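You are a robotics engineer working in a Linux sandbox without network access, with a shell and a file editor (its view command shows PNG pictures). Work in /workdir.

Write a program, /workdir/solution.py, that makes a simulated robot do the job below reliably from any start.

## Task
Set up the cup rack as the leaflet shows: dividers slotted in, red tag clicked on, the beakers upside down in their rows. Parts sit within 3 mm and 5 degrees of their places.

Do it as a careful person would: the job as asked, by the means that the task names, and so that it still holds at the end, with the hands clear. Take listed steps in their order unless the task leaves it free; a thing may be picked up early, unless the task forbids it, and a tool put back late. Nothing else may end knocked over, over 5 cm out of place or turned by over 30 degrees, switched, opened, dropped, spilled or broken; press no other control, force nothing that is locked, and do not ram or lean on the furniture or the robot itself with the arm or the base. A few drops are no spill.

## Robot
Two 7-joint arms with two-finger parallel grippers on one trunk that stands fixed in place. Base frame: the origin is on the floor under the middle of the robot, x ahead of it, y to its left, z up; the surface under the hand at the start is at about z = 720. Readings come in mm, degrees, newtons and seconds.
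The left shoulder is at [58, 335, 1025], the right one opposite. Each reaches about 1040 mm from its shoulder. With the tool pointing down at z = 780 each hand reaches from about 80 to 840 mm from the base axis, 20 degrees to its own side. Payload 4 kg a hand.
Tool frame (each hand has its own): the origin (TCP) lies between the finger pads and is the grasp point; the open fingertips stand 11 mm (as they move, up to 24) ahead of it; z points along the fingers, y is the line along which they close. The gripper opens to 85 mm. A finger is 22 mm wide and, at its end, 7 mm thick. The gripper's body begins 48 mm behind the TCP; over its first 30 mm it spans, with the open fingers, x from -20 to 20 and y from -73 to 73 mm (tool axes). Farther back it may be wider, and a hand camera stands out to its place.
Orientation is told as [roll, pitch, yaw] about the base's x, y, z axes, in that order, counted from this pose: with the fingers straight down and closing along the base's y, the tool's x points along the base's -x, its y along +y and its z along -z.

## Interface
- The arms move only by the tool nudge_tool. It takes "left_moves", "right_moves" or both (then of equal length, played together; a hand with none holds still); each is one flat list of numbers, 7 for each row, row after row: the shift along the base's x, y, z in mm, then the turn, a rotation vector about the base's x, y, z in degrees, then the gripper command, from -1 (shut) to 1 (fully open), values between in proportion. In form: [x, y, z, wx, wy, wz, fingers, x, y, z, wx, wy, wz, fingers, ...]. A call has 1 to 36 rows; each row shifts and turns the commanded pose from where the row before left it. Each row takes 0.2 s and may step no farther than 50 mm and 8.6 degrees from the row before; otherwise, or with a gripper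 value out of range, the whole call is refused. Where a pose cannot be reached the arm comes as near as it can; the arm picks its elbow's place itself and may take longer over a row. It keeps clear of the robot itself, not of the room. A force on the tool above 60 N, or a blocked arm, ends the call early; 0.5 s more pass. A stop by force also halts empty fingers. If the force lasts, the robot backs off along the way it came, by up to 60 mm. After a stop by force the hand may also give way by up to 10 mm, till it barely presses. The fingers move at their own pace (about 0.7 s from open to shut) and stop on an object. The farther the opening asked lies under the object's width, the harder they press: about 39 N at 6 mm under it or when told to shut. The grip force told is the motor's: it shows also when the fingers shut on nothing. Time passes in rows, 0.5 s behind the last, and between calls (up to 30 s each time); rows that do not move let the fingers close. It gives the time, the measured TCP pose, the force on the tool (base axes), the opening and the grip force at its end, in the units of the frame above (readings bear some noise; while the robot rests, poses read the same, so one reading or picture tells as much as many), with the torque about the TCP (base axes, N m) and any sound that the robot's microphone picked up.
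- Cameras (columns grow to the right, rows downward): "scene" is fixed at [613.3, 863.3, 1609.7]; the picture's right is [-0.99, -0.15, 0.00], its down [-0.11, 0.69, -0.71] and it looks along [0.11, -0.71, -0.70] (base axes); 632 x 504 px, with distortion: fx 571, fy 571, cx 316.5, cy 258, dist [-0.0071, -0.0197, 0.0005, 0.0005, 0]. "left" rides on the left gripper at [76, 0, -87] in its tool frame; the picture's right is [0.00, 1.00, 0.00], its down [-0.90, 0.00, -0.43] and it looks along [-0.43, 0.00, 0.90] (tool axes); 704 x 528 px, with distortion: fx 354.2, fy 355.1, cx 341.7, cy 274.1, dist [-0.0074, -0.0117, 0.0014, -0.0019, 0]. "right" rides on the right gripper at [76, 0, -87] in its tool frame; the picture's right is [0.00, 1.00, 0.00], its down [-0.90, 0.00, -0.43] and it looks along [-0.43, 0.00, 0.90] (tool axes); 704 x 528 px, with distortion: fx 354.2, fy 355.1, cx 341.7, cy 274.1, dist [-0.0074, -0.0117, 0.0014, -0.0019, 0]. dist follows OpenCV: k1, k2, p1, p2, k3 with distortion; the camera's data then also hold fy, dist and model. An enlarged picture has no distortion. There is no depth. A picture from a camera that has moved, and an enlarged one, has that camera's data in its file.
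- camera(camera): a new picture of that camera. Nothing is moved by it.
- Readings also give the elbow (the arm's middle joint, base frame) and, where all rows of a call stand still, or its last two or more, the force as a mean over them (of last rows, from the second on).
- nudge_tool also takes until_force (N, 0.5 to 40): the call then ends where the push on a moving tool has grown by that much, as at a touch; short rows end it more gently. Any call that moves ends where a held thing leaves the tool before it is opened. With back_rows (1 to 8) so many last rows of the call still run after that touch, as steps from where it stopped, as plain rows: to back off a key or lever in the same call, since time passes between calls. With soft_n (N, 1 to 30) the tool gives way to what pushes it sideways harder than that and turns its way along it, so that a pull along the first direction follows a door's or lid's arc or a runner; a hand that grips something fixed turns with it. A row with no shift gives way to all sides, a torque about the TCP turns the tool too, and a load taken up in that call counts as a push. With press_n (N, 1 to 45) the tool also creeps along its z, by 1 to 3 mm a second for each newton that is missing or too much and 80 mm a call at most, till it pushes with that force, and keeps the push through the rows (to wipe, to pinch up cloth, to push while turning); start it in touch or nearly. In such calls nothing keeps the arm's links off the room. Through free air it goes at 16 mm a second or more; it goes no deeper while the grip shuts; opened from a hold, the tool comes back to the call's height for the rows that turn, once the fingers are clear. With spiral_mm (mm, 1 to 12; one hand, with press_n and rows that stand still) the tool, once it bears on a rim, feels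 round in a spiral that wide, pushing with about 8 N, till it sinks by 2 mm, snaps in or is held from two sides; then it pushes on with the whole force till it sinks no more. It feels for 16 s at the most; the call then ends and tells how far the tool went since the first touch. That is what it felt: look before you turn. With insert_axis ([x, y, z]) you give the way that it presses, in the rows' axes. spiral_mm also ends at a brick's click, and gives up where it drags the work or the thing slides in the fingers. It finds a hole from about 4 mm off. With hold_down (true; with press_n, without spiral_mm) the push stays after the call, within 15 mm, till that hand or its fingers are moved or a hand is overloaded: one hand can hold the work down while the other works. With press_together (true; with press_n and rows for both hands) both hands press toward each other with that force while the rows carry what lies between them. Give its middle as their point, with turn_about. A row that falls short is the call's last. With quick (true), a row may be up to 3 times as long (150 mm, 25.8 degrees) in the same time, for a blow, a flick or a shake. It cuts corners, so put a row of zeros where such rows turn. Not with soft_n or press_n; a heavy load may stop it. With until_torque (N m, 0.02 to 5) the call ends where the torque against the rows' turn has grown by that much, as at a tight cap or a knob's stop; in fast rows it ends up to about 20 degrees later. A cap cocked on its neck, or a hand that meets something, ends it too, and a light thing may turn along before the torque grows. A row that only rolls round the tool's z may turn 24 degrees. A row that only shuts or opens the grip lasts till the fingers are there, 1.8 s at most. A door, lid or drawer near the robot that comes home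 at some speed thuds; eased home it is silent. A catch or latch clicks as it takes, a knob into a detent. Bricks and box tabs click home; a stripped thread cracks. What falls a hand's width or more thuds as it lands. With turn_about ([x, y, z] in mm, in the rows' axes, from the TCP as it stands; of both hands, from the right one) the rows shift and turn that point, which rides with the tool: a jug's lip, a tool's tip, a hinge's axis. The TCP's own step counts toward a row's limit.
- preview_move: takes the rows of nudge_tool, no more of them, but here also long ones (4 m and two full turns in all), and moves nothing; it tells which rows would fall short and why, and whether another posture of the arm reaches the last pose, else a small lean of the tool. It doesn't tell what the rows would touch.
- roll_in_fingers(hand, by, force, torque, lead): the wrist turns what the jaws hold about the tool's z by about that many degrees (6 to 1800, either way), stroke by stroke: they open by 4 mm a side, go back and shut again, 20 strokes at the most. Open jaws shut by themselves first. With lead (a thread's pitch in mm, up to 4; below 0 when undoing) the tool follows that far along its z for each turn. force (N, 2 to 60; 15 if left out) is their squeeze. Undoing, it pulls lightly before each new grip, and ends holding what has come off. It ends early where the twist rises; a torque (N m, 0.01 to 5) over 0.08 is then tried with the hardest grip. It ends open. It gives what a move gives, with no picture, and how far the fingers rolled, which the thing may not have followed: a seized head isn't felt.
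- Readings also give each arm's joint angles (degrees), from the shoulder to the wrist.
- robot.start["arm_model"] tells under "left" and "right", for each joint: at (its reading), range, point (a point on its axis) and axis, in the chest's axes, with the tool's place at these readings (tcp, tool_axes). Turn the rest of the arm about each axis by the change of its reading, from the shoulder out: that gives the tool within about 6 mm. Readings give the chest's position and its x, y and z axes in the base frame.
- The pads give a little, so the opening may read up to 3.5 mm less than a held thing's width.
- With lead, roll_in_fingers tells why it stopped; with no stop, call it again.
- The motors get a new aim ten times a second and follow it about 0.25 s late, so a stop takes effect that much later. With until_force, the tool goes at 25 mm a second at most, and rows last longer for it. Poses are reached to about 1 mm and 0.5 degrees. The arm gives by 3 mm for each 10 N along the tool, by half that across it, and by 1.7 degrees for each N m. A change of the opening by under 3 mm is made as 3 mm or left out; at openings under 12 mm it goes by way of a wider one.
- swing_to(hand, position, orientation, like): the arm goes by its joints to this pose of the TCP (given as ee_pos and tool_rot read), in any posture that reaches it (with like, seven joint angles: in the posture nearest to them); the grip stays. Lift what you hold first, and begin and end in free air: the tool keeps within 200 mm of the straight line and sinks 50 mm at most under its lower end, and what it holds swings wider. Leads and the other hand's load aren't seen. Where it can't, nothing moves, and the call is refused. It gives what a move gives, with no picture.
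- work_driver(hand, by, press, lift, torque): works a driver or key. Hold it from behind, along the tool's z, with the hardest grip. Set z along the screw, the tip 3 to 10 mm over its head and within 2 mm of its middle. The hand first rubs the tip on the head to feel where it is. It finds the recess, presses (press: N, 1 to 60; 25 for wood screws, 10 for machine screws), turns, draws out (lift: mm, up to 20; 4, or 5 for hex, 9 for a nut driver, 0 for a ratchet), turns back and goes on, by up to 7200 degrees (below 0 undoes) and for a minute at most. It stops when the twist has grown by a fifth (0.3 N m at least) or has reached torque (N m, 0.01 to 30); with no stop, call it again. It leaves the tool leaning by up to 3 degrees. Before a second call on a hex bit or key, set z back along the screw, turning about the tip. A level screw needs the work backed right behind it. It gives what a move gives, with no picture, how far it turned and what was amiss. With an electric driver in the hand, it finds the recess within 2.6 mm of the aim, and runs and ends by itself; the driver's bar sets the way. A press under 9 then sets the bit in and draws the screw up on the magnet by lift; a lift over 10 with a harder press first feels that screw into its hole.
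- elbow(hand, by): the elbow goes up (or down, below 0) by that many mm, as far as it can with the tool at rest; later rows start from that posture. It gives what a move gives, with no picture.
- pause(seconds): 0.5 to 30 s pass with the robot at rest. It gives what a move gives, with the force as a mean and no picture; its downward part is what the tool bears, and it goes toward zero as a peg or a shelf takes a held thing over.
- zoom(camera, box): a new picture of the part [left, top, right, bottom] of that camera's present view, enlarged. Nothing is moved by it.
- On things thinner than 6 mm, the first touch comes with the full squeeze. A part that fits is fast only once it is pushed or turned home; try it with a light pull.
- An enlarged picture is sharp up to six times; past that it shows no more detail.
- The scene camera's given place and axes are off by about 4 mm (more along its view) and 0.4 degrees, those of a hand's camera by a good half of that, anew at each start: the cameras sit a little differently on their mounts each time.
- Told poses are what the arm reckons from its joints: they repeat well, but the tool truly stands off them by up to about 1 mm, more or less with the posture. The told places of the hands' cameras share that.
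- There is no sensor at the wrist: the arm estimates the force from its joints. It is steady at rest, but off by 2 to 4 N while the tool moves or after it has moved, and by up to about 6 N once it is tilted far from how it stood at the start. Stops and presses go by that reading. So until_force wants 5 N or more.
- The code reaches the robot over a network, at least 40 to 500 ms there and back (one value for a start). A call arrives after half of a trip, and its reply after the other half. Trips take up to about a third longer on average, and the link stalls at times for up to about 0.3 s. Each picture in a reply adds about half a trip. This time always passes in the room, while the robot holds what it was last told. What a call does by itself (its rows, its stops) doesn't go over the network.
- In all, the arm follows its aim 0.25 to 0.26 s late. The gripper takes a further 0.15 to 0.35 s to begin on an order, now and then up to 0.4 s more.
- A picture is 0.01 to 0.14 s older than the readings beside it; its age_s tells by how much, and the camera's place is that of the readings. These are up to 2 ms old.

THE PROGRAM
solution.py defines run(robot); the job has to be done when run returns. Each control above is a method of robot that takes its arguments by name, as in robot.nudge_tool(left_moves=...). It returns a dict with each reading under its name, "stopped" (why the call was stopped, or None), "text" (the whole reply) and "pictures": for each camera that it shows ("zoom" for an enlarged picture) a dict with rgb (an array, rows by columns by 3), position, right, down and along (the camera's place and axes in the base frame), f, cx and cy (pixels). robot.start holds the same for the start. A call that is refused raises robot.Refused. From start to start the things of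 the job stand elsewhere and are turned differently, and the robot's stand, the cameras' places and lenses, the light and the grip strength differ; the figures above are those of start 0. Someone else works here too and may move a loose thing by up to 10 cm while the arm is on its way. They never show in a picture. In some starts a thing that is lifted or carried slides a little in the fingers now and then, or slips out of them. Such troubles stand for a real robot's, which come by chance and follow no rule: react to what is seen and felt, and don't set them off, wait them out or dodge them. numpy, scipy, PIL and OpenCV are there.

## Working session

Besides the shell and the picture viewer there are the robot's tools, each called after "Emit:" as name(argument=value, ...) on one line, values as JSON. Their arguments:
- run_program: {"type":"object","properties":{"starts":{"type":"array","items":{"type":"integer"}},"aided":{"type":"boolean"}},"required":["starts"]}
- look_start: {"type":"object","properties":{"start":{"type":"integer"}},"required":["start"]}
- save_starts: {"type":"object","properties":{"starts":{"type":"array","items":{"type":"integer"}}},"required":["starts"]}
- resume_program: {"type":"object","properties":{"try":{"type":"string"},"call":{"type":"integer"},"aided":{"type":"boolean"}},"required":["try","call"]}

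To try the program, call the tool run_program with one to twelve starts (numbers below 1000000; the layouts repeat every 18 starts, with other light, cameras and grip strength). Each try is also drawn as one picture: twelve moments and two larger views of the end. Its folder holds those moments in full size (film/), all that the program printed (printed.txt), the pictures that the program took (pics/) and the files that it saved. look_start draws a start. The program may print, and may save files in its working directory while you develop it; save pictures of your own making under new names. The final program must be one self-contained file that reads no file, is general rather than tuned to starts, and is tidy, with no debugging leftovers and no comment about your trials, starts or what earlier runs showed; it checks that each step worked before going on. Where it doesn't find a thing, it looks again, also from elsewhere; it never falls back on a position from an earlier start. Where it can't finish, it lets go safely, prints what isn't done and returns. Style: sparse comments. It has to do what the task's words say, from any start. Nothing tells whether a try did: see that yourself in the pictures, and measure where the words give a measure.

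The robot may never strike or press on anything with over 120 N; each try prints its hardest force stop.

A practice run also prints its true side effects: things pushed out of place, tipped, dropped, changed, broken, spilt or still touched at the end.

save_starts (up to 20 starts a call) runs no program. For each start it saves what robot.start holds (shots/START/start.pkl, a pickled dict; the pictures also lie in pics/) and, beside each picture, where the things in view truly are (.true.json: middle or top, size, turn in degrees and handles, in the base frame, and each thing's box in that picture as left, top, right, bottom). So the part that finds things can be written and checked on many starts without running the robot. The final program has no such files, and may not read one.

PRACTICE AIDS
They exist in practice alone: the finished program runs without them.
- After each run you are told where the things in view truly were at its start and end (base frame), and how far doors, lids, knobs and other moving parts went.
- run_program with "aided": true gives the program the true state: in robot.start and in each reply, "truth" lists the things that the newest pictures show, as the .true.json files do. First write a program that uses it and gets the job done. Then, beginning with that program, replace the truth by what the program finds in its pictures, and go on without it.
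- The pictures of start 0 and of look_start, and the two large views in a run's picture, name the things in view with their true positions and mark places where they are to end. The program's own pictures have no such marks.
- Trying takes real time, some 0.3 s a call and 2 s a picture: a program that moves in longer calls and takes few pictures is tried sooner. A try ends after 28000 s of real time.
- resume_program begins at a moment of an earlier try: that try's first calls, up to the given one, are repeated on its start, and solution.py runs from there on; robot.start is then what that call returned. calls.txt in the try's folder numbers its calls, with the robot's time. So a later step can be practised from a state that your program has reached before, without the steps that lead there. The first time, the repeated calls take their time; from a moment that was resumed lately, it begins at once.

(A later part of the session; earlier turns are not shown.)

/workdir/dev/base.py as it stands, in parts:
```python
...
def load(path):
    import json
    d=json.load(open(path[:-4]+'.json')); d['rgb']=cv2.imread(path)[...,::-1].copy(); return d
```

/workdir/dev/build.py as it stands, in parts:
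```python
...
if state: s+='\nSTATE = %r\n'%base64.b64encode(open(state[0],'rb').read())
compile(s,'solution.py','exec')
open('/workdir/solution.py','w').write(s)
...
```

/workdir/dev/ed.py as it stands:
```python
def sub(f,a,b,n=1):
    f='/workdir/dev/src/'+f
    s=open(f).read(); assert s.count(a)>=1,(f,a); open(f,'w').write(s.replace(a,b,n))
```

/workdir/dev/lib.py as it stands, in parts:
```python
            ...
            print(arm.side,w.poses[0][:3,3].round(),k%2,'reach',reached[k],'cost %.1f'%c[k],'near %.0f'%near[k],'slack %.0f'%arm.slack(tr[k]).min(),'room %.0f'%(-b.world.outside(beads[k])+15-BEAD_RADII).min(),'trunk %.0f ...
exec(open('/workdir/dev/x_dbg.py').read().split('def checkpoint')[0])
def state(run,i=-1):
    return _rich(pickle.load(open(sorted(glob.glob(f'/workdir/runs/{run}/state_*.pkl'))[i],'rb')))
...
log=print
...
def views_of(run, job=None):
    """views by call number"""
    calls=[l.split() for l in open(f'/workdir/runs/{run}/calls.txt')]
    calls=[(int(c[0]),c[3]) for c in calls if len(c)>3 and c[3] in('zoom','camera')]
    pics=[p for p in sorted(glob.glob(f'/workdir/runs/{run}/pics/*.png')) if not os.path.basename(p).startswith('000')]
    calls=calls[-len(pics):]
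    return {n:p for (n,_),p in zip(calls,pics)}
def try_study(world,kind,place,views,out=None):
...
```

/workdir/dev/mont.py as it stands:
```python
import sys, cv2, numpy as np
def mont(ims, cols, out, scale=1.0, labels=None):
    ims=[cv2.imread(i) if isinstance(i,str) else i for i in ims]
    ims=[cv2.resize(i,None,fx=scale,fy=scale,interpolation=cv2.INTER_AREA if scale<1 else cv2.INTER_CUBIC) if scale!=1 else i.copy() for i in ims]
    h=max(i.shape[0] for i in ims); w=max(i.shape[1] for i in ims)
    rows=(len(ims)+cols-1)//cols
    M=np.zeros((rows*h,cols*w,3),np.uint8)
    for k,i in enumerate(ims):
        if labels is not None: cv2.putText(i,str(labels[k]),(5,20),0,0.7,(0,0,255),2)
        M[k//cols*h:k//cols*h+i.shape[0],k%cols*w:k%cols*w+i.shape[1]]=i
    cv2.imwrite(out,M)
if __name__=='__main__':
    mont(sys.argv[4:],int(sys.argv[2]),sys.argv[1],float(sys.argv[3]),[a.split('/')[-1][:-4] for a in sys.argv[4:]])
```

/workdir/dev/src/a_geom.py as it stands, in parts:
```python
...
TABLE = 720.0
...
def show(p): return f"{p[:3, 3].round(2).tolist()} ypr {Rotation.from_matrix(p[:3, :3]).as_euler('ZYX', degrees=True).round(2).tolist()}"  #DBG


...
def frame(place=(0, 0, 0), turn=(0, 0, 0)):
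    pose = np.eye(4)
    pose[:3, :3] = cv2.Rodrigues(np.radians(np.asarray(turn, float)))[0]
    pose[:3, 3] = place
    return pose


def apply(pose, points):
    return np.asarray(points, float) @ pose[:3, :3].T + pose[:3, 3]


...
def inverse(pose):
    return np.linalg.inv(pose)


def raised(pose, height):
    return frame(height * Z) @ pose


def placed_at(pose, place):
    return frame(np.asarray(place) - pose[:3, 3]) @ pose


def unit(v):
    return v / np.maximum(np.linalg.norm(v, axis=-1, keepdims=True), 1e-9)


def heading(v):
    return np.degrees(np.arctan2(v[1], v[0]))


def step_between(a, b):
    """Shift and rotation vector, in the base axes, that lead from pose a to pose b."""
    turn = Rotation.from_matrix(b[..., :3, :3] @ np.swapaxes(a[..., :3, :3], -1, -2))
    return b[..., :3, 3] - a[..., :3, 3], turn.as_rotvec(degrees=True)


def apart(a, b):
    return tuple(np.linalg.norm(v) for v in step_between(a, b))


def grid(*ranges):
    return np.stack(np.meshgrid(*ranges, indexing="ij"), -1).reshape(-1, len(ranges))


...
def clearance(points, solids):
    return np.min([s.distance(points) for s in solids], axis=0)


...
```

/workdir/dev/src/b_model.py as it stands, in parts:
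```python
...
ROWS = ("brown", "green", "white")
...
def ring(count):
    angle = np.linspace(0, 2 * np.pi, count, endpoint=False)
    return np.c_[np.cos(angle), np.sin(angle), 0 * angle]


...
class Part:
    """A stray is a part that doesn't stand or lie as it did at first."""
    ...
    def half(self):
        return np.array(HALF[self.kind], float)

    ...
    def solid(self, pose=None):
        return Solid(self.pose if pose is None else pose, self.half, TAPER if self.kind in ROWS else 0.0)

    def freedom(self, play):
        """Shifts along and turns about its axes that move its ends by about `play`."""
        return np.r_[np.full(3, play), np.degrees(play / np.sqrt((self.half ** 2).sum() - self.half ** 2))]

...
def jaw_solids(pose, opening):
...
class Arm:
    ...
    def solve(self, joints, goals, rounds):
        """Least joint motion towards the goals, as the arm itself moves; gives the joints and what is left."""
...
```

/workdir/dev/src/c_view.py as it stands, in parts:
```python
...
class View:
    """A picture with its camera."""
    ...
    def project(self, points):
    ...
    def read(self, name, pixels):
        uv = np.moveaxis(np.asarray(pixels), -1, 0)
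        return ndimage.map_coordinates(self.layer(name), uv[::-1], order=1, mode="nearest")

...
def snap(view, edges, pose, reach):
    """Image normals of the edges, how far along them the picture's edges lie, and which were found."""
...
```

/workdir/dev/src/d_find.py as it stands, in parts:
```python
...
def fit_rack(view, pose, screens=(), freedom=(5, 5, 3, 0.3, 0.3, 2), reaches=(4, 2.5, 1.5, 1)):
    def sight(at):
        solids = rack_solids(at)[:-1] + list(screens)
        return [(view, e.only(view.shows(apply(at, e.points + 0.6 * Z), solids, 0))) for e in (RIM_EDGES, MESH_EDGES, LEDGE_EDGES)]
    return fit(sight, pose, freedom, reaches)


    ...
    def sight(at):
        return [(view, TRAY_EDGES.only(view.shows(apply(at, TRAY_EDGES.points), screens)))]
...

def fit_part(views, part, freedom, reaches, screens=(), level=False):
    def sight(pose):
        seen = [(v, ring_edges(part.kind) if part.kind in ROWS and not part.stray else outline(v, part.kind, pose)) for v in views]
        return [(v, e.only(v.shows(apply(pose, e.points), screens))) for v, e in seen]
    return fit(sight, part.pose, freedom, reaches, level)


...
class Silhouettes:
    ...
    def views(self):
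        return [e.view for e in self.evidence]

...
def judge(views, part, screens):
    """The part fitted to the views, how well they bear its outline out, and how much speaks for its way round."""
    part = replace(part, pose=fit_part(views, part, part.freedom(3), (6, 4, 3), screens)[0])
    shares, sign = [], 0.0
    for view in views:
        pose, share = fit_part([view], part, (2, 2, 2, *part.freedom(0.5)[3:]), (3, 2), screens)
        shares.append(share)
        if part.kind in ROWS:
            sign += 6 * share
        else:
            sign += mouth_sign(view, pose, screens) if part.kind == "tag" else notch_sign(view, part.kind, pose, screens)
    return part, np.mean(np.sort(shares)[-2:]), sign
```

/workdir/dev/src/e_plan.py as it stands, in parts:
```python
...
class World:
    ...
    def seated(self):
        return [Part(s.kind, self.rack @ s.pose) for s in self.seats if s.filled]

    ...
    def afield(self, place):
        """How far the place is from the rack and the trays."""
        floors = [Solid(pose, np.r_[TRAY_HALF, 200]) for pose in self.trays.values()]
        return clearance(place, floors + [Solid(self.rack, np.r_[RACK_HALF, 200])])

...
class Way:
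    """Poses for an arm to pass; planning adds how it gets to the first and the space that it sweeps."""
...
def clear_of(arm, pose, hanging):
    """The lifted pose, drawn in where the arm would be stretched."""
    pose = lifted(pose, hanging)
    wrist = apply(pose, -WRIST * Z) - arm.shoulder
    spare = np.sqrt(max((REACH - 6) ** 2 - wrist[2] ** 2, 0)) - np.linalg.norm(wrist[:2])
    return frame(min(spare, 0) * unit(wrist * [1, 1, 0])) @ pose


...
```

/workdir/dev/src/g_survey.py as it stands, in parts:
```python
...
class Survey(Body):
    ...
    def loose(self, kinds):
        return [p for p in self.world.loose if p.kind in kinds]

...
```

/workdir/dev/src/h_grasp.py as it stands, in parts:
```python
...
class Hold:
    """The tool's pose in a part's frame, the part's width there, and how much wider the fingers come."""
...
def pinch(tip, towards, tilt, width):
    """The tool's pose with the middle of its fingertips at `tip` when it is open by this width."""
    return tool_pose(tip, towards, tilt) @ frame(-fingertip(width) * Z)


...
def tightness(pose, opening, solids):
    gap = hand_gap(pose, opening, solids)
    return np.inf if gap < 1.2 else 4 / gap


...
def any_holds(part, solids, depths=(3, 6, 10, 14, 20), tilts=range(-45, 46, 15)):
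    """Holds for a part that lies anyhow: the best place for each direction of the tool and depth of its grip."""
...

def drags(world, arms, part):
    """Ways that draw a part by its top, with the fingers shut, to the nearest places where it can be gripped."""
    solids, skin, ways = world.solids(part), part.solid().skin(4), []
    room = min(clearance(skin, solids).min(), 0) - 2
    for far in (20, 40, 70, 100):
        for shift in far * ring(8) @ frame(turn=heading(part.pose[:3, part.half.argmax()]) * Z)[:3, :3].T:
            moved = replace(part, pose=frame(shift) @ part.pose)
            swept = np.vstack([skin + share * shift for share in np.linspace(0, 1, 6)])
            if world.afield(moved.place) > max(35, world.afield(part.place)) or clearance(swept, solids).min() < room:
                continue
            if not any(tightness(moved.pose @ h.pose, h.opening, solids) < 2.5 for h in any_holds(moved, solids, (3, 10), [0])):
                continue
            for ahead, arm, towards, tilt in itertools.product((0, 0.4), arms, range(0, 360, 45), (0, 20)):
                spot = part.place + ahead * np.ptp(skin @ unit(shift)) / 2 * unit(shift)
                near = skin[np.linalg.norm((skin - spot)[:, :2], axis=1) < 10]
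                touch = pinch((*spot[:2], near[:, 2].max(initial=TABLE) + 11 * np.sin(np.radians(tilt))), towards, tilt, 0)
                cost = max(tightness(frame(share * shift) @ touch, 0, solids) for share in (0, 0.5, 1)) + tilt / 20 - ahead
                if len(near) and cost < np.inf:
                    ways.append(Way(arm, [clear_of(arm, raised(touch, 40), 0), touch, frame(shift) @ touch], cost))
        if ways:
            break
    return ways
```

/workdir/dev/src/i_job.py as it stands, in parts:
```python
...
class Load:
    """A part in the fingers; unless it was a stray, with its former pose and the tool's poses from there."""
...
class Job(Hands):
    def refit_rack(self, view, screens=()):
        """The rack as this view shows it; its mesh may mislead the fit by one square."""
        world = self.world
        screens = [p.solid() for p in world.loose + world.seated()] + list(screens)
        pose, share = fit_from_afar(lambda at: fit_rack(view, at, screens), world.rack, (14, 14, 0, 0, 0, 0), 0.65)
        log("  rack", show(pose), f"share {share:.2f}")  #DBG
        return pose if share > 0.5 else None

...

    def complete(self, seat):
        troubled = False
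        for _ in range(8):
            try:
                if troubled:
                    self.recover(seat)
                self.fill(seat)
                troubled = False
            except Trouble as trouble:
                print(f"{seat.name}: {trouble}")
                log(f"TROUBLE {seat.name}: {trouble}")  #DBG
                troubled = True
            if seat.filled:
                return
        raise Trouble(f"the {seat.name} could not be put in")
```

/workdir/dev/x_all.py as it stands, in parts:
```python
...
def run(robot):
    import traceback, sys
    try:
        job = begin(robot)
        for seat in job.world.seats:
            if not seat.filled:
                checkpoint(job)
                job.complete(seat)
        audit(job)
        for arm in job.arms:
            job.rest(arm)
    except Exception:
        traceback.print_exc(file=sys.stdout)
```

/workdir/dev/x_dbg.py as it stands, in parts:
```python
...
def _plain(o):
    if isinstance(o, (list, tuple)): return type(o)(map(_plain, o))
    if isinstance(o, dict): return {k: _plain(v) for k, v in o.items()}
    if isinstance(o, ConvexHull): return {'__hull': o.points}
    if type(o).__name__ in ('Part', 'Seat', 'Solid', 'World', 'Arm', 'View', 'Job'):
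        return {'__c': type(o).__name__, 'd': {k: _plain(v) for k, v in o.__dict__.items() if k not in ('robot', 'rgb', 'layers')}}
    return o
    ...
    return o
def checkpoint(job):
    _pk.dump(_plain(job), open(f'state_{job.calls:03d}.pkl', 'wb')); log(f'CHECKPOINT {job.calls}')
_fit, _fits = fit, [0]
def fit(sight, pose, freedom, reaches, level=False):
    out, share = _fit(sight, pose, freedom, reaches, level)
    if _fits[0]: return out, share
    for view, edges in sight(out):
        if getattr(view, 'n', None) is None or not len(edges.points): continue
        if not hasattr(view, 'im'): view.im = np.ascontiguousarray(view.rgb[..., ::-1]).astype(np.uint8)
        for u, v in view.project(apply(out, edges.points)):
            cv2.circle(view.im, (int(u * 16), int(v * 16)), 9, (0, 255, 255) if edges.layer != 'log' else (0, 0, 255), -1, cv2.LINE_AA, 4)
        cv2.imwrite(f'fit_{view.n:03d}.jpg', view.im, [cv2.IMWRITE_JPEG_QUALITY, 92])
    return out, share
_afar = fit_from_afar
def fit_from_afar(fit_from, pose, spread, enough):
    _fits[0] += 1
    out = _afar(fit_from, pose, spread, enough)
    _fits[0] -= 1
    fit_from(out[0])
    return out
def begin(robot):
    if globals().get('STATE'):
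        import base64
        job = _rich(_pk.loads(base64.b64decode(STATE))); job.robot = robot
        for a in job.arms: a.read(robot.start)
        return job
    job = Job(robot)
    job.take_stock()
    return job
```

View /tmp/m.png

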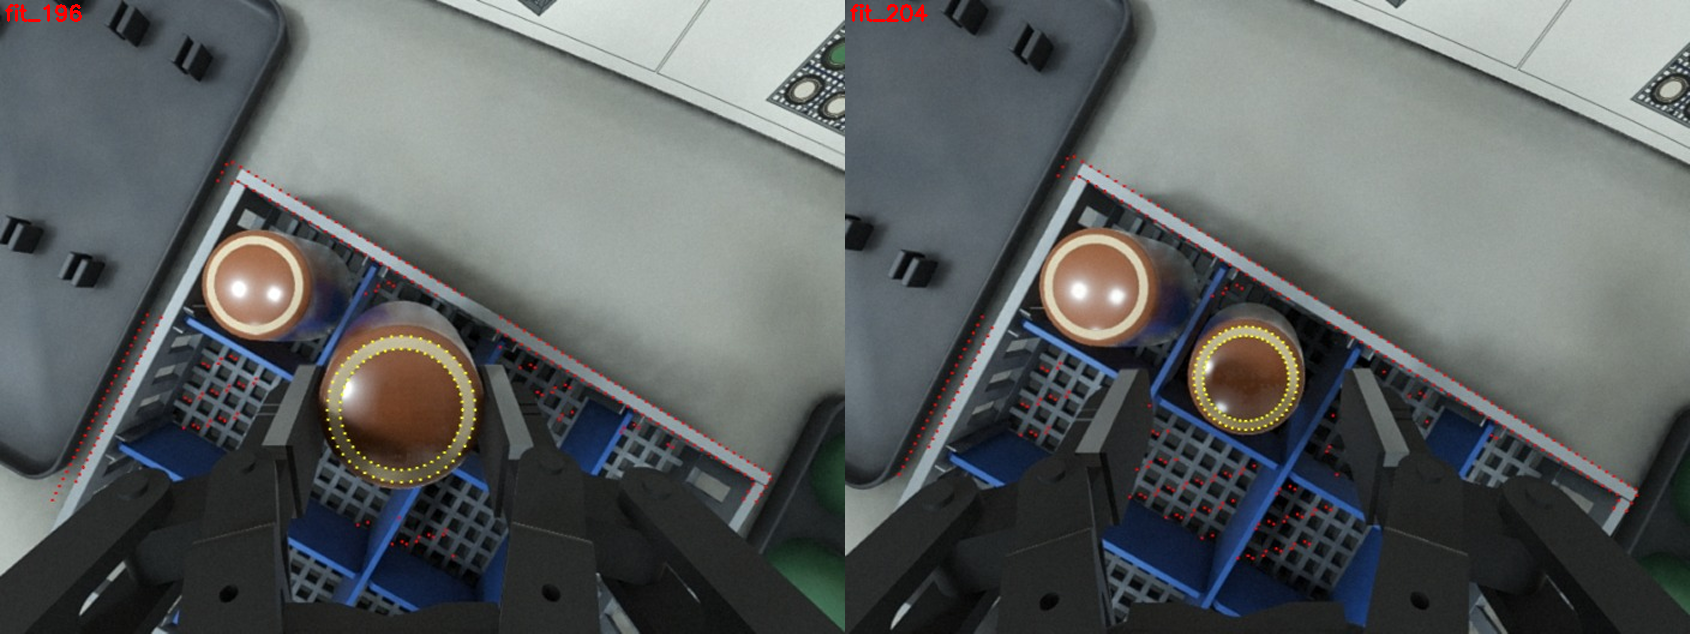

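```bash
cd /workdir && cat > /tmp/e.py <<'EOF'
exec(open('dev/ed.py').read())
s=open('dev/src/c_view.py').read()
a=s.index('def fit(sight'); b=s.index('def fit_from_afar')
s=s[:a]+'''def fit(sight, pose, freedom, reaches, level=False, slack=0.0):
    """Moves a model onto the edges in one or more views.

    sight(pose) lists (view, edges); freedom is the expected error along and about the pose's own axes,
    or with `level` the base's; each view may be off by about `slack` on its own.
    Gives the new pose and the share of the edge points that bear it out.
    """
    axes, start, share = inverse(placed_at(pose, (0, 0, 0))) if level else np.eye(4), pose, 0.0
    for reach in reaches:
        rows, misses, spreads, weights, total, seen = [], [], [], [], 0, sight(pose)
        for own, (view, edges) in zip(np.eye(len(seen)), seen):
            if not len(edges.points):
                continue
            normal, offset, found = snap(view, edges, pose, reach)
            points = apply(pose, edges.points)
            uv, scale = view.project(points), view.scale(points)
            moved = [view.project(apply(pose @ axes @ frame(*np.split(0.01 * e, 2)) @ axes.T, edges.points)) for e in np.eye(6)]
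            slopes = np.stack([((m - uv) * normal).sum(1) * 100 for m in moved], 1)
            rows.append(np.c_[slopes, np.kron(own, normal * scale[:, None])][found])
            misses.append(offset[found])
            spreads.append(np.maximum(0.3 * reach * scale, 0.7)[found])
            weights.append(np.full(found.sum(), edges.weight))
            total += len(points)
        if not sum(map(len, misses)):
            return pose, 0.0
        rows, misses, spreads, weights = map(np.concatenate, (rows, misses, spreads, weights))
        prior = np.maximum(np.r_[freedom, np.full(2 * len(seen), slack)], 1e-3) ** -2
        drift = np.concatenate([*step_between(np.eye(4), axes.T @ inverse(start) @ pose @ axes), np.zeros(2 * len(seen))])
        move = 0 * drift
        for widen in (3, 2, 1, 1, 1):
            w = weights / spreads ** 2 / (1 + ((misses - rows @ move) / (widen * spreads)) ** 2) ** 2
            move = np.linalg.solve(rows.T * w @ rows + np.diag(prior), rows.T * w @ misses - prior * drift)
        pose = pose @ axes @ frame(move[:3], move[3:6]) @ axes.T
        share = (abs(misses - rows @ move) < 2 * spreads).sum() / total
    return pose, share


'''+s[b:]
open('dev/src/c_view.py','w').write(s)
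sub('d_find.py','def fit_part(views, part, freedom, reaches, screens=(), level=False):','def fit_part(views, part, freedom, reaches, screens=(), level=False, slack=0.0):')
sub('d_find.py','return fit(sight, part.pose, freedom, reaches, level)','return fit(sight, part.pose, freedom, reaches, level, slack)')
sub('d_find.py','fit_part(views, part, part.freedom(3), (6, 4, 3), screens)[0])','fit_part(views, part, part.freedom(3), (6, 4, 4), screens, slack=1.5)[0])')
sub('i_job.py','''        """The rack as this view shows it; its mesh may mislead the fit by one square."""
''','''        """The rack as this view shows it; its mesh and rim may mislead a single fit."""
''')
sub('i_job.py','''        pose, share = fit_from_afar(lambda at: fit_rack(view, at, screens), world.rack, (14, 14, 0, 0, 0, 0), 0.65)
''','''        for shifts in ((-5, 0, 5), range(-15, 16, 5)):
            fits = [fit_rack(view, world.rack @ frame(shift), screens) for shift in grid(shifts, shifts, [0])]
            pose, share = max(fits, key=lambda f: f[1] - 0.005 * apart(f[0], world.rack)[0])
            if share > 0.65:
                break
''')
s=open('dev/x_dbg.py').read()
s=s.replace('def fit(sight, pose, freedom, reaches, level=False):\n    out, share = _fit(sight, pose, freedom, reaches, level)','def fit(sight, pose, freedom, reaches, level=False, slack=0.0):\n    out, share = _fit(sight, pose, freedom, reaches, level, slack)')
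s+='''_refit = Job.refit_rack
def refit_rack(self, view, screens=()):
    _fits[0] += 1
    pose = _refit(self, view, screens)
    _fits[0] -= 1
    if pose is not None: fit_rack(view, pose, [p.solid() for p in self.world.loose + self.world.seated()] + list(screens), reaches=(1,))
    return pose
Job.refit_rack = refit_rack
'''
open('dev/x_dbg.py','w').write(s)
EOF
python3 /tmp/e.py
cat >> dev/lib.py <<'EOF'
def true_view(job,path):
    """a saved picture with the camera error and jaws of the arm that took it"""
    pic=load(path); v=View(pic); log_=open(os.path.dirname(path)+'/../calls.txt').read()
    best=None
    for arm in job.arms:
        lens=frame(arm.lens.eye); lens[:3,:3]=arm.lens.axes
        cam=frame(v.eye); cam[:3,:3]=v.axes
        tool=cam@inverse(lens)
        if best is None or SIDE_OF.get(path)==arm.side: best=(arm,tool)
    arm,tool=best
    return View(pic,tool[:3,:3]@arm.camera_error,jaw_solids(tool,85) if 'zoom' not in path else [])
SIDE_OF={}
def run_views(run,job,ns):
    V=views_of(run); side={}; last='left'
    for l in open(f'/workdir/runs/{run}/log.txt'):
        if l.startswith('  #'): side[int(l[3:].split()[0])+1]=l.split()[3]
    for n in ns: SIDE_OF[V[n]]=side.get(n,'left')
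    return [true_view(job,V[n]) for n in ns]
EOF
grep -B1 "study tag" runs/022_start20/log.txt | grep "^  #" | cut -c1-30 | tr '\n' ' '
cat > /tmp/t.py <<'EOF'
exec(open('/workdir/dev/lib.py').read())
run='022_start20'
j=state(run,5)
for place,ns in [((604,210,735),[119,121,123]),((604,215,735),[135,137,139])]:
    try_study(j.world,'tag',place,run_views(run,j,ns),'/tmp/m.png')
EOF
python3 /tmp/t.py
```

```text
  #118 191.2 move left 6 rows    #120 196.9 move right 15 row   #122 201.4 move left 3 rows    #133 234.4 move left 4 rows    #135 237.2 move right 1 rows   #137 242.3 move left 7 rows    #151 292.1 move left 19 rows   #153 295.9 move right 6 rows   [606.82, 206.94, 741.43] ypr [-69.69, -49.21, 65.98] 0.96 1.2s
  [603.67, 210.19, 732.48] ypr [-177.78, -22.27, 84.73] 0.91 1.9s
      [603.51, 210.18, 732.88] ypr [-88.43, 1.34, 66.25] [(1.0, 0.4), (1.0, -2.0), (1.0, -3.1), (1.0, -3.2)]
  [604.04, 210.69, 731.49] ypr [91.06, -3.09, 87.18] 0.95 2.6s
      [603.4, 210.75, 729.6] ypr [90.93, -0.45, 91.44] [(1.0, 7.4), (1.0, -4.7), (1.0, -4.9), (1.0, -5.0)]
  => [603.4, 210.75, 731.34] ypr [90.94, -0.0, 90.0] FalseTraceback (most recent call last):
  File "/tmp/t.py", line 5, in <module>
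    try_study(j.world,'tag',place,run_views(run,j,ns),'/tmp/m.png')
                                  ~~~~~~~~~^^^^^^^^^^
  File "<string>", line 91, in run_views
KeyError: 135
```

```bash
cd /workdir && cat > /tmp/t.py <<'EOF'
exec(open('/workdir/dev/lib.py').read())
def P(place,ypr):
    p=frame(place); p[:3,:3]=Rotation.from_euler('ZYX',ypr,degrees=True).as_matrix(); return p
j=state('022_start21'); w=j.world
w.loose=[p for p in w.loose if p.kind in ROWS]
w.clips=w.clips
part=Part('short',P((743.15,148.22,721.5),[-179.47,0,-90]),True); w.loose.append(part)
print(show(w.rack),[show(t) for t in w.trays.values()])
solids,skin=w.solids(part),part.solid().skin(4)
print('room',clearance(skin,solids).min())
for far in (20,40,70,100):
  for shift in far * ring(8) @ frame(turn=heading(part.pose[:3, 0]) * Z)[:3, :3].T:
    moved = replace(part, pose=frame(shift) @ part.pose)
    swept = np.vstack([skin + share * shift for share in np.linspace(0, 1, 6)])
    c=clearance(swept, solids).min()
    if c>-5:
        t=time.time(); hs=list(any_holds(moved, solids, (3, 10), [0]))
        print(shift.round(),round(w.afield(moved.place)),round(c,1),[round(tightness(moved.pose @ h.pose, h.opening, solids),2) for h in hs],round(time.time()-t,1))
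EOF
python3 /tmp/t.py
```

```text
[726.08, -15.43, 719.5] ypr [-90.02, -0.07, 0.37] ['[729.84, -312.99, 719.94] ypr [178.91, 0.0, 0.0]', '[727.69, 285.92, 719.43] ypr [0.62, -0.0, -0.0]']
room -0.8072061788617759
[-20.  -0.   0.] 21 -1.0 [] 0.2
[-14. -14.   0.] 7 -4.0 [] 0.2
[  0. -20.   0.] 1 -4.0 [] 0.2
[ 14. -14.   0.] 7 -4.0 [] 0.2
[20.  0.  0.] 21 -0.8 [] 0.2
[14. 14.  0.] 11 -2.4 [] 0.2
[-0. 20.  0.] 5 -2.4 [] 0.2
[-14.  14.   0.] 11 -2.4 [] 0.2
[-40.  -0.   0.] 21 -1.0 [] 0.2
[-28. -29.   0.] -7 -4.0 [] 0.2
[  0. -40.   0.] -19 -4.0 [] 0.2
[ 29. -28.   0.] -7 -4.0 [np.float64(1.85), np.float64(1.85)] 0.2
[40.  0.  0.] 22 -0.8 [] 0.2
[28. 29.  0.] -3 -2.4 [] 0.2
[-0. 40.  0.] -15 -2.4 [] 0.2
[-29.  28.   0.] -3 -2.4 [] 0.2
[-70.  -1.   0.] 20 -1.0 [] 0.2
[-49. -50.   0.] -29 -4.0 [np.float64(1.85), np.float64(1.85)] 0.2
[  1. -70.   0.] -49 -4.0 [] 0.2
[ 50. -49.   0.] -28 -4.0 [np.float64(1.85), np.float64(1.85)] 0.2
[70.  1.  0.] 22 -0.8 [np.float64(1.85), np.float64(1.85)] 0.2
[49. 50.  0.] -24 -2.4 [np.float64(1.92), np.float64(1.92)] 0.2
[-1. 70.  0.] -45 -2.4 [] 0.2
[-50.  49.   0.] -24 -2.4 [] 0.2
[-100.   -1.    0.] 20 -1.0 [np.float64(1.85), np.float64(1.85)] 0.2
[-70. -71.   0.] -50 -4.0 [np.float64(1.85), np.float64(1.85)] 0.2
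[   1. -100.    0.] -79 -4.0 [] 0.2
[ 71. -70.   0.] -20 -4.0 [np.float64(1.85), np.float64(1.85)] 0.2
[100.   1.   0.] 24 -0.8 [np.float64(1.85), np.float64(1.85)] 0.2
[70. 71.  0.] -45 -2.4 [np.float64(1.85), np.float64(1.85)] 0.2
[ -1. 100.   0.] -75 -2.4 [] 0.2
[-71.  70.   0.] -45 -2.4 [] 0.2
```

```bash
cd /workdir && cat > /tmp/e.py <<'EOF'
exec(open('dev/ed.py').read())
s=open('dev/src/h_grasp.py').read()
a=s.index('def drags(')
s=s[:a]+'''def drags(world, arms, part):
    """Ways that draw a part by its top, with the fingers shut, to places where it can be gripped."""
    solids, skin, ways = world.solids(part), part.solid().skin(4), []
    core = replace(part.solid(), half=np.maximum(part.half - 4, 0.01)).skin(5)
    room = min(clearance(core, solids).min(), 1) - 1.2
    for way in ring(8) @ frame(turn=heading(part.pose[:3, part.half.argmax()]) * Z)[:3, :3].T:
        for far in range(20, 161, 20):
            moved = replace(part, pose=frame(far * way) @ part.pose)
            swept = np.vstack([core + (far - back) * way for back in range(0, 20, 4)])
            if world.afield(moved.place) > max(35, world.afield(part.place)) or clearance(swept, solids).min() < room:
                break
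            if not any(tightness(moved.pose @ h.pose, h.opening + 8, solids) < 2.5 for h in any_holds(moved, solids, (3, 10), [0])):
                continue
            # Drawn towards the robot it stays clear of what stands behind.
            effort = far / 40 * (1.5 + way @ unit(part.place * [1, 1, 0]))
            for ahead, towards, tilt in itertools.product((0, 0.4), range(0, 360, 45), (0, 20)):
                spot = part.place + ahead * np.ptp(skin @ way) / 2 * way
                near = skin[np.linalg.norm((skin - spot)[:, :2], axis=1) < 10]
                touch = pinch((*spot[:2], near[:, 2].max(initial=TABLE) + 11 * np.sin(np.radians(tilt))), towards, tilt, 0)
                cost = max(tightness(frame(share * far * way) @ touch, 0, solids) for share in (0, 0.5, 1)) + tilt / 20 - ahead
                if len(near) and cost < np.inf:
                    ways += [Way(arm, [clear_of(arm, raised(touch, 40), 0), touch, frame(far * way) @ touch], cost + effort) for arm in arms]
            break
    return ways
'''
open('dev/src/h_grasp.py','w').write(s)
sub('i_job.py','''    def complete(self, seat):
        troubled = False
        for _ in range(8):''','''    def complete(self, seat):
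        troubled = False
        troubled = globals().pop("RECOVER", False)  #DBG
        for _ in range(10):''')
sub('i_job.py','''                log(f"TROUBLE {seat.name}: {trouble}")  #DBG
''','''                log(f"TROUBLE {seat.name}: {trouble}")  #DBG
                checkpoint(self, "trouble")  #DBG
''')
s=open('dev/x_dbg.py').read()
s=s.replace("""def checkpoint(job):
    _pk.dump(_plain(job), open(f'state_{job.calls:03d}.pkl', 'wb')); log(f'CHECKPOINT {job.calls}')""","""def checkpoint(job, name='state'):
    d = _plain(job); load = d['d']['load']
    d['d']['load'] = load and dict(arm=job.arms.index(load.arm), part=_plain(load.part), hold=load.hold.__dict__, origin=load.origin, path=load.path)
    d['d']['troubled'] = name != 'state'
    _pk.dump(d, open(f'{name}_{job.calls:03d}.pkl', 'wb')); log(f'CHECKPOINT {job.calls}')""")
s=s.replace("""        for a in job.arms: a.read(robot.start)
""","""        for a in job.arms:
            a.read(robot.start)
            if apart(a.aim, a.pose)[0] > 8: a.aim, a.opening = a.pose, a.width
        if job.load:
            l = job.load; job.load = Load(job.arms[l['arm']], l['part'], Hold(**l['hold']), l['origin'], l['path'])
        if getattr(job, 'troubled', False): globals()['RECOVER'] = True
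        job.calls = 0
""")
open('dev/x_dbg.py','w').write(s)
s=open('dev/x_all.py').read()
s=s.replace("""                job.complete(seat)
""","""                job.complete(seat)
                if globals().get("UNTIL") == seat.name: return
""")
open('dev/x_all.py','w').write(s)
s=open('dev/build.py').read()
s=s.replace("compile(s,","for a in args:\n    if '=' in a: s+='\\n'+a+'\\n'\ncompile(s,")
open('dev/build.py','w').write(s)
EOF
python3 /tmp/e.py; python3 dev/build.py dev/x_all.py runs/022_start21/state_107.pkl RECOVER=True 'UNTIL="left short divider"'; grep -n "^11[2-5] " runs/022_start21/calls.txt | cut -c1-100
```

```text
2157 lines
112:112 188.8 s nudge_tool
113:113 190.4 s nudge_tool
114:114 191.9 s nudge_tool
115:115 193.1 s nudge_tool
```

Emit:
resume_program(try="022_start21", call=113, aided=true)

```text
start 21: the program ran to its end; ended at 385 s after 83 calls; force stops 0; side effects: none; picture: runs/023_start21/film.png
truly, at the start (base frame, mm): 
truly, at the end (base frame, mm): 
left short divider: it had to be drawn into the open first
left short divider: it had to be drawn into the open first
```

```bash
cd /workdir; sed 's/ q \[.*\]//' runs/023_start21/log.txt | cut -c1-210
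```

```text
CHECKPOINT 0
  #1 191.7 move left 1 rows to [735.5 167.1 787.9] off [ 0.   0.  -0.1] 0.00 w 10.1 F [-1.3 -0.4  0. ]   
  #2 192.9 move left 3 rows to [735.5 167.1 847.3] off [-0.2 -0.2 -1.1] 0.10 w 10.1 F [-1.4 -2.  -1.6]   
  #3 194.9 move left 5 rows to [680.3   8.7 986.2] off [ 0.1 -0.7  0.4] 0.13 w 85.1 F [-0.5 -2.3  0. ]   
rack [727.06, -15.77, 718.53] ypr [-89.99, -0.21, 0.31]
  #5 198.3 move left 7 rows to [ 696.1  293.3 1024.7] off [ 0.6  0.8 -0.4] 0.20 w 85.1 F [-1.6  0.7 -1.2]   
  divider shares [np.float64(0.74)]
noted []
  #7 202.7 move left 5 rows to [696.3 149.7 899.4] off [ 0.2  0.4 -0.2] 0.35 w 85.1 F [ 0.1 -1.4  2.3]   
  study short [763.7, 142.65, 789.76] ypr [178.95, -28.26, 34.74] vote 1.19 eye [ 723.4  136.7 1012.3]
  #9 206.0 move left 3 rows to [731.1 272.2 898.3] off [-0.5 -0.6 -0.6] 0.50 w 85.1 F [ 0.5 -1.2  0.6]   
  study short [737.65, 142.0, 735.05] ypr [-179.95, 0.38, 41.25] vote 0.73 eye [ 762.   271.1 1010.2]
     [739.03, 146.37, 731.46] ypr [-178.0, 3.21, -118.77] [(np.float64(0.49), np.float64(11.2)), (np.float64(0.49), np.float64(0.1))]
  #11 213.6 move right 19 rows to [471.5 148.5 895.5] off [1.5 0.7 0.3] 0.49 w 85.1 F [-1.3 -2.2 -1.2]   
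  study short [739.6, 141.82, 736.21] ypr [179.91, -0.4, -137.93] vote 0.70 eye [ 466.4  141.4 1010.2]
     [739.9, 141.34, 731.43] ypr [-179.08, -2.0, -97.71] [(np.float64(0.61), np.float64(16.4)), (np.float64(0.59), np.float64(0.1))]
  #13 218.6 move left 3 rows to [768.5 188.5 900.7] off [ 0.4  0.5 -0.8] 0.27 w 85.1 F [-1.1  0.1 -1. ]   
  study short [741.82, 142.09, 736.91] ypr [179.87, -0.52, -139.42] vote 0.70 eye [ 802.3  178.2 1012.3]
     [743.6, 145.32, 720.8] ypr [-178.34, 0.5, -100.94] [(np.float64(0.89), np.float64(27.3)), (np.float64(0.89), np.float64(0.3))]
found short [743.6, 145.32, 726.32] ypr [-178.34, 0.5, -100.94] stray mouth 91.7602108634228
  #15 239.0 move left 11 rows to [703.2 152.5 847.6] off [0.9 0.3 0.4] 0.14 w 0.0 F [-1.  -0.9  1.4]   
drag [703.2, 152.52, 756.06] ypr [-90.0, -20.0, 180.0] [-80.   -2.3   0. ]
  #16 240.2 move left 2 rows to [703.2 152.5 771.1] off [ 0.9  0.4 -0.3] 0.14 w 0.0 F [-1.8 -0.9 -0.7]   
  #17 241.7 move left 4 rows to [703.2 152.5 751.1] off [ 0.6  0.1 -0.1] 0.14 w 0.0 F [-0.8  0.2  0. ] {'until_force': 5}  
  #18 245.5 move left 16 rows to [623.2 150.2 751.1] off [ 3.3  0.4 -2.7] 0.61 w 0.0 F [ 0.7 -2.   4.9]}  
  #19 246.6 move left 2 rows to [626.5 150.6 788.4] off [-2.6  0.9 -5.1] 0.51 w 0.0 F [-1.  -1.2 -0.8]   
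  #20 247.6 move left 2 rows to [626.5 150.6 788.4] off [-0.2 -1.2  0.3] 0.54 w 0.0 F [-1.6 -0.7 -0.5]   
TROUBLE left short divider: it had to be drawn into the open first
CHECKPOINT 20
  #21 248.8 move left 1 rows to [626.5 150.6 788.4] off [-0.2 -1.2  0.2] 0.54 w 10.1 F [-1.6 -0.4 -0.6]   
  #22 250.1 move left 3 rows to [626.3 150.7 848.2] off [-0.3 -0.4  0.1] 0.54 w 10.1 F [-0.4 -1.2  1. ]   
  #23 253.0 move left 11 rows to [681.2   8.4 985.3] off [-0.3 -0.6  0.9] 0.23 w 85.1 F [-2.2 -1.4 -1. ]   
rack [726.92, -15.67, 718.48] ypr [-89.9, -0.2, 0.25]
  #25 256.3 move left 7 rows to [ 696.1  293.3 1024.7] off [-0.3 -0.5  0.2] 0.59 w 85.1 F [-0.1 -1.2  2.2]   
  divider shares [np.float64(0.74)]
noted []
  #27 261.1 move left 4 rows to [752.5 241.9 909.2] off [-0.5  0.5  0.6] 0.30 w 85.1 F [-0.2 -2.1 -1.1]   
  study short [672.34, 151.46, 739.9] ypr [2.0, -5.54, 108.74] vote 0.93 eye [ 804.3  225.2 1013.6]
  #29 264.7 move right 5 rows to [501.3 139.8 896.8] off [1.8 1.4 0.5] 0.32 w 85.1 F [-0.5 -0.6  0.1]   
  study short [671.4, 147.01, 725.41] ypr [-179.43, -0.31, 81.52] vote 1.19 eye [ 520.3  151.3 1010.1]
     [671.69, 146.85, 722.85] ypr [-179.92, -0.84, -90.41] [(np.float64(0.98), np.float64(10.5)), (np.float64(0.98), np.float64(0.0))]
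  #31 271.6 move left 12 rows to [568.6 295.9 897. ] off [ 0.4 -0.2 -0.5] 0.33 w 85.1 F [-1.9 -2.4  1.1]   
  study short [671.48, 146.88, 725.7] ypr [-179.48, -0.54, 76.73] vote 1.21 eye [ 587.6  289.  1012.2]
     [671.7, 147.45, 721.96] ypr [-179.93, -0.44, -90.43] [(np.float64(0.99), np.float64(17.4)), (np.float64(0.99), np.float64(0.2))]
found short [671.7, 147.45, 721.5] ypr [-179.94, -0.0, -90.0] stray mouth 90.06499805315892
  #33 284.4 move left 11 rows to [671.7 147.4 845. ] off [ 1.8 -0.1  1. ] 0.36 w 0.0 F [ 0.  -1.4  0. ]   
drag [671.7, 147.45, 747.5] ypr [-90.0, 0.0, 180.0] [-20.  -0.   0.]
  #34 286.2 move left 2 rows to [671.7 147.4 762.5] off [-0.4 -0.8 -0.4] 0.44 w 0.0 F [-1.2 -1.8  1.1]   
  #35 288.0 move left 4 rows to [671.7 147.4 742.5] off [ 0.5 -0.   3.9] 0.44 w 0.0 F [-0.9 -2.   0.8] {'until_force': 5} stopped in row 4 (left hand): the force on the tool changed by as much as was asked; the
  #36 289.4 move left 4 rows to [652.2 147.4 746.4] off [ 2.3 -0.7 -0.1] 0.52 w 0.0 F [ 1.6 -1.9  7. ]}  
  #37 290.6 move left 2 rows to [654.5 146.7 786.3] off [-3.   0.7 -4.7] 0.22 w 0.0 F [ 0.7 -3.1 -1.4]   
  #38 291.6 move left 2 rows to [654.5 146.7 786.3] off [ 0.5 -0.6 -0.6] 0.20 w 0.0 F [ 0.2 -4.  -0.2]   
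TROUBLE left short divider: it had to be drawn into the open first
CHECKPOINT 38
  #39 292.9 move left 1 rows to [654.5 146.7 786.3] off [ 0.5 -0.6 -0.7] 0.22 w 10.1 F [ 0.3 -4.  -0.1]   
  #40 294.1 move left 3 rows to [654.4 146.7 845.2] off [ 0.4 -0.2 -0.1] 0.20 w 10.1 F [-0.6 -1.7  0.4]   
  #41 296.6 move left 9 rows to [681.1   8.5 985.2] off [ 0.7  0.  -0. ] 0.14 w 85.1 F [ 0.  -1.9  2.1]   
rack [726.66, -15.95, 718.58] ypr [-89.9, -0.2, 0.24]
  #43 299.9 move left 7 rows to [ 696.1  293.3 1024.7] off [ 0.4 -1.2  0.2] 0.45 w 85.1 F [-1.5 -2.4  0.2]   
  divider shares [np.float64(0.58)]
noted []
  #45 304.4 move left 6 rows to [659.8 224.2 899.4] off [-0.3 -0.8 -0.1] 0.38 w 85.1 F [ 0.1 -1.6 -0.3]   
  study short [654.82, 148.0, 726.33] ypr [-179.71, -1.22, 79.91] vote 1.35 eye [ 687.7  213.9 1013.2]
  #47 308.7 move right 6 rows to [396.4 110.9 904.1] off [0.9 1.6 0.4] 0.33 w 85.1 F [-0.9 -0.4  0.4]   
  study short [654.64, 146.96, 724.6] ypr [-179.66, -1.06, 83.29] vote 1.31 eye [ 374.8  149.4 1010.1]
     [656.21, 146.79, 720.4] ypr [-179.99, -0.24, -90.15] [(np.float64(0.93), np.float64(13.0)), (np.float64(0.93), np.float64(0.2))]
  #49 313.1 move left 3 rows to [547.4 156.7 899.5] off [-0.  -0.1 -0.4] 0.49 w 85.1 F [-0.8  0.  -0.4]   
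  study short [654.27, 146.87, 723.21] ypr [-179.84, -0.49, 90.59] vote 1.40 eye [ 575.7  146.9 1012.8]
     [656.32, 146.94, 721.13] ypr [-179.96, -0.28, -89.91] [(np.float64(0.97), np.float64(20.7)), (np.float64(0.97), np.float64(0.3))]
found short [656.32, 146.94, 721.5] ypr [-179.96, -0.0, -90.0] stray mouth 90.04319579777413
  #51 323.3 move left 7 rows to [559.3 146.9 845. ] off [ 0.5 -0.5 -0.5] 0.31 w 55.2 F [-1.2 -1.2  1.6]   
take short left cost 18.3 [656.32, 146.94, 721.5] ypr [-179.96, -0.0, -90.0] -> [655.7, 147.93, 721.4] ypr [-179.98, -0.0, -90.0] share 0.97 hold [97.0, -21.17, 0.0] ypr [-180.0, 0.0, 90.0] 42.0
  #53 324.7 move left 2 rows to [558.7 147.9 772.6] off [ 0.7 -0.3  0.8] 0.39 w 55.2 F [-0.5 -2.2 -0.5]   
  #54 327.5 move left 7 rows to [558.7 147.9 741.4] off [ 0.  -0.2  0.5] 0.38 w 55.2 F [ 1.1 -2.7 -1. ] {'until_force': 8}  
  #55 328.8 move left 1 rows to [558.7 147.9 741.4] off [ 0.  -0.2  0.6] 0.38 w 42.0 F [ 0.9 -2.2 -0.7]   
  gripped at 328.8
  #56 331.8 move left 11 rows to [558.7 147.9 792.6] off [ 0.7 -0.5  0.7] 0.39 w 42.0 F [ 1.  -2.6  1.7] {'until_force': 25}  
  #57 334.6 move left 11 rows to [ 559.3  146.9 1025.1] off [ 0.3 -0.5  1.3] 0.40 w 42.0 F [-0.2 -0.2  0.6]   
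  #58 338.2 move right 14 rows to [ 505.4 -412.8  980. ] off [ 1.9  1.9 -0.5] 0.53 w 85.1 F [-0.1  0.1 -0.1]   
hand over [560.66, -6.38, 1076.5] ypr [-169.71, 17.85, -40.62] [6.34, -0.0, 30.67] ypr [180.0, -15.0, 180.0]
  #59 343.9 move left 18 rows to [ 463.    -8.4 1059.7] off [-0.4  0.3  0.9] 0.35 w 42.0 F [-2.1 -0.8 -1.1]   
  #60 347.0 move right 8 rows to [ 505.6 -119.7 1177.1] off [ 2.1  0.7 -1. ] 0.41 w 85.1 F [-0.6 -2.  -1.1]   
  in the air [1.71, 1.45, -0.62] ypr [-0.28, -0.07, -0.18] 0.9843260188087775
  #63 352.3 move right 4 rows to [ 533.9  -61.  1124.1] off [ 1.5  1.6 -0.5] 0.22 w 31.9 F [ 0.4 -2.1 -1. ] {'until_force': 8}  
  #64 355.0 move right 10 rows to [ 550.3  -28.6 1095.6] off [ 1.5  1.2 -0.7] 0.26 w 31.9 F [-0.1 -2.2 -0.5] {'until_force': 8}  
  #65 356.4 move right 1 rows to [ 550.3  -28.6 1095.6] off [ 1.7  0.9 -0.6] 0.62 w 3.1 F [-0.9 -2.3  0.2]   
  #66 357.8 move left 1 rows to [ 463.    -8.4 1059.7] off [-0.3 -0.   0.5] 0.28 w 64.7 F [-1.  -0.2 -0.8]   
  #67 359.8 move left 6 rows to [ 442.9   34.3 1096.8] off [-1.  -0.1  0.9] 0.28 w 64.7 F [-1.8 -3.2 -1.2]   
  #68 360.8 move left 2 rows to [ 422.7   76.9 1133.9] off [-1.3  0.3  1.5] 0.32 w 64.7 F [-0.3 -0.4 -0.1]   
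  #69 363.5 move left 9 rows to [425.1 399.7 920. ] off [-0.5  1.2  1.1] 0.49 w 64.7 F [-1.1 -1.3 -0.7]   
  #70 368.4 move right 21 rows to [721.9  53.  860.3] off [ 1.4  1.4 -0.7] 0.45 w 2.8 F [-0.6 -0.7  1.2]   
  side view (array([ 631.7,  212.9, 1019.4]), np.float64(5.9)) now False 3.9
  #71 371.3 move left 7 rows to [ 631.7  212.9 1019.4] off [ 0.1 -0.2  0.7] 0.18 w 85.1 F [-1.1 -1.1 -0.5]   
  rack [727.31, -17.38, 719.04] ypr [-90.15, -0.23, 0.0] share 0.87
  rack [726.42, -15.81, 719.71] ypr [-89.87, -0.1, 0.1] share 0.84
  held [-2.51, 2.81, -3.29] ypr [-0.41, 0.73, 0.07] share 0.94 views 2
  #74 374.5 move right 3 rows to [721.1  53.3 831.3] off [ 1.3  0.7 -1.1] 0.61 w 2.8 F [-0.1 -0.9 -0.7]   
  #75 375.3 move right 1 rows to [720.   52.8 831.3] off [ 1.2  1.2 -1.1] 0.64 w 2.8 F [-0.4 -0.9  0. ]   
  #76 378.2 move right 11 rows to [720.   52.8 777.3] off [ 1.6  0.5 -0.2] 0.58 w 3.1 F [-2.  -4.   1.5] {'until_force': 8}  
  height -2.2326907363668624
  #77 379.2 move right 2 rows to [720.   52.8 771.3] off [1.6 0.6 5.4] 0.72 w 3.1 F [-4.6 -5.6  7.7] {'until_force': 18}  
  #78 380.1 move right 1 rows to [720.   52.8 775.2] off [1.7 0.6 1.5] 0.58 w 3.1 F [-2.8 -3.3  3. ]   
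  #79 381.7 move right 1 rows to [720.   52.8 775.2] off [1.5 0.9 1.5] 0.61 w 19.9 F [-1.2 -1.4 -0.7]   
  #80 383.0 move right 3 rows to [720.   52.9 805.2] off [1.8 1.2 0. ] 0.34 w 19.9 F [-0.8 -0.8 -0.9]   
  #81 383.8 move right 1 rows to [720.   52.9 847.4] off [ 0.8  0.6 -1.7] 0.52 w 19.9 F [ 0.  -1.1 -1. ]   
  rack [727.22, -17.06, 719.39] ypr [-90.11, 0.1, -0.13] share 0.91
  rack [726.34, -15.58, 719.74] ypr [-89.96, 0.01, -0.11] share 0.89
seated left short divider [0.09, -0.03, -0.05] ypr [-179.99, 0.35, 0.61] share 0.80
```

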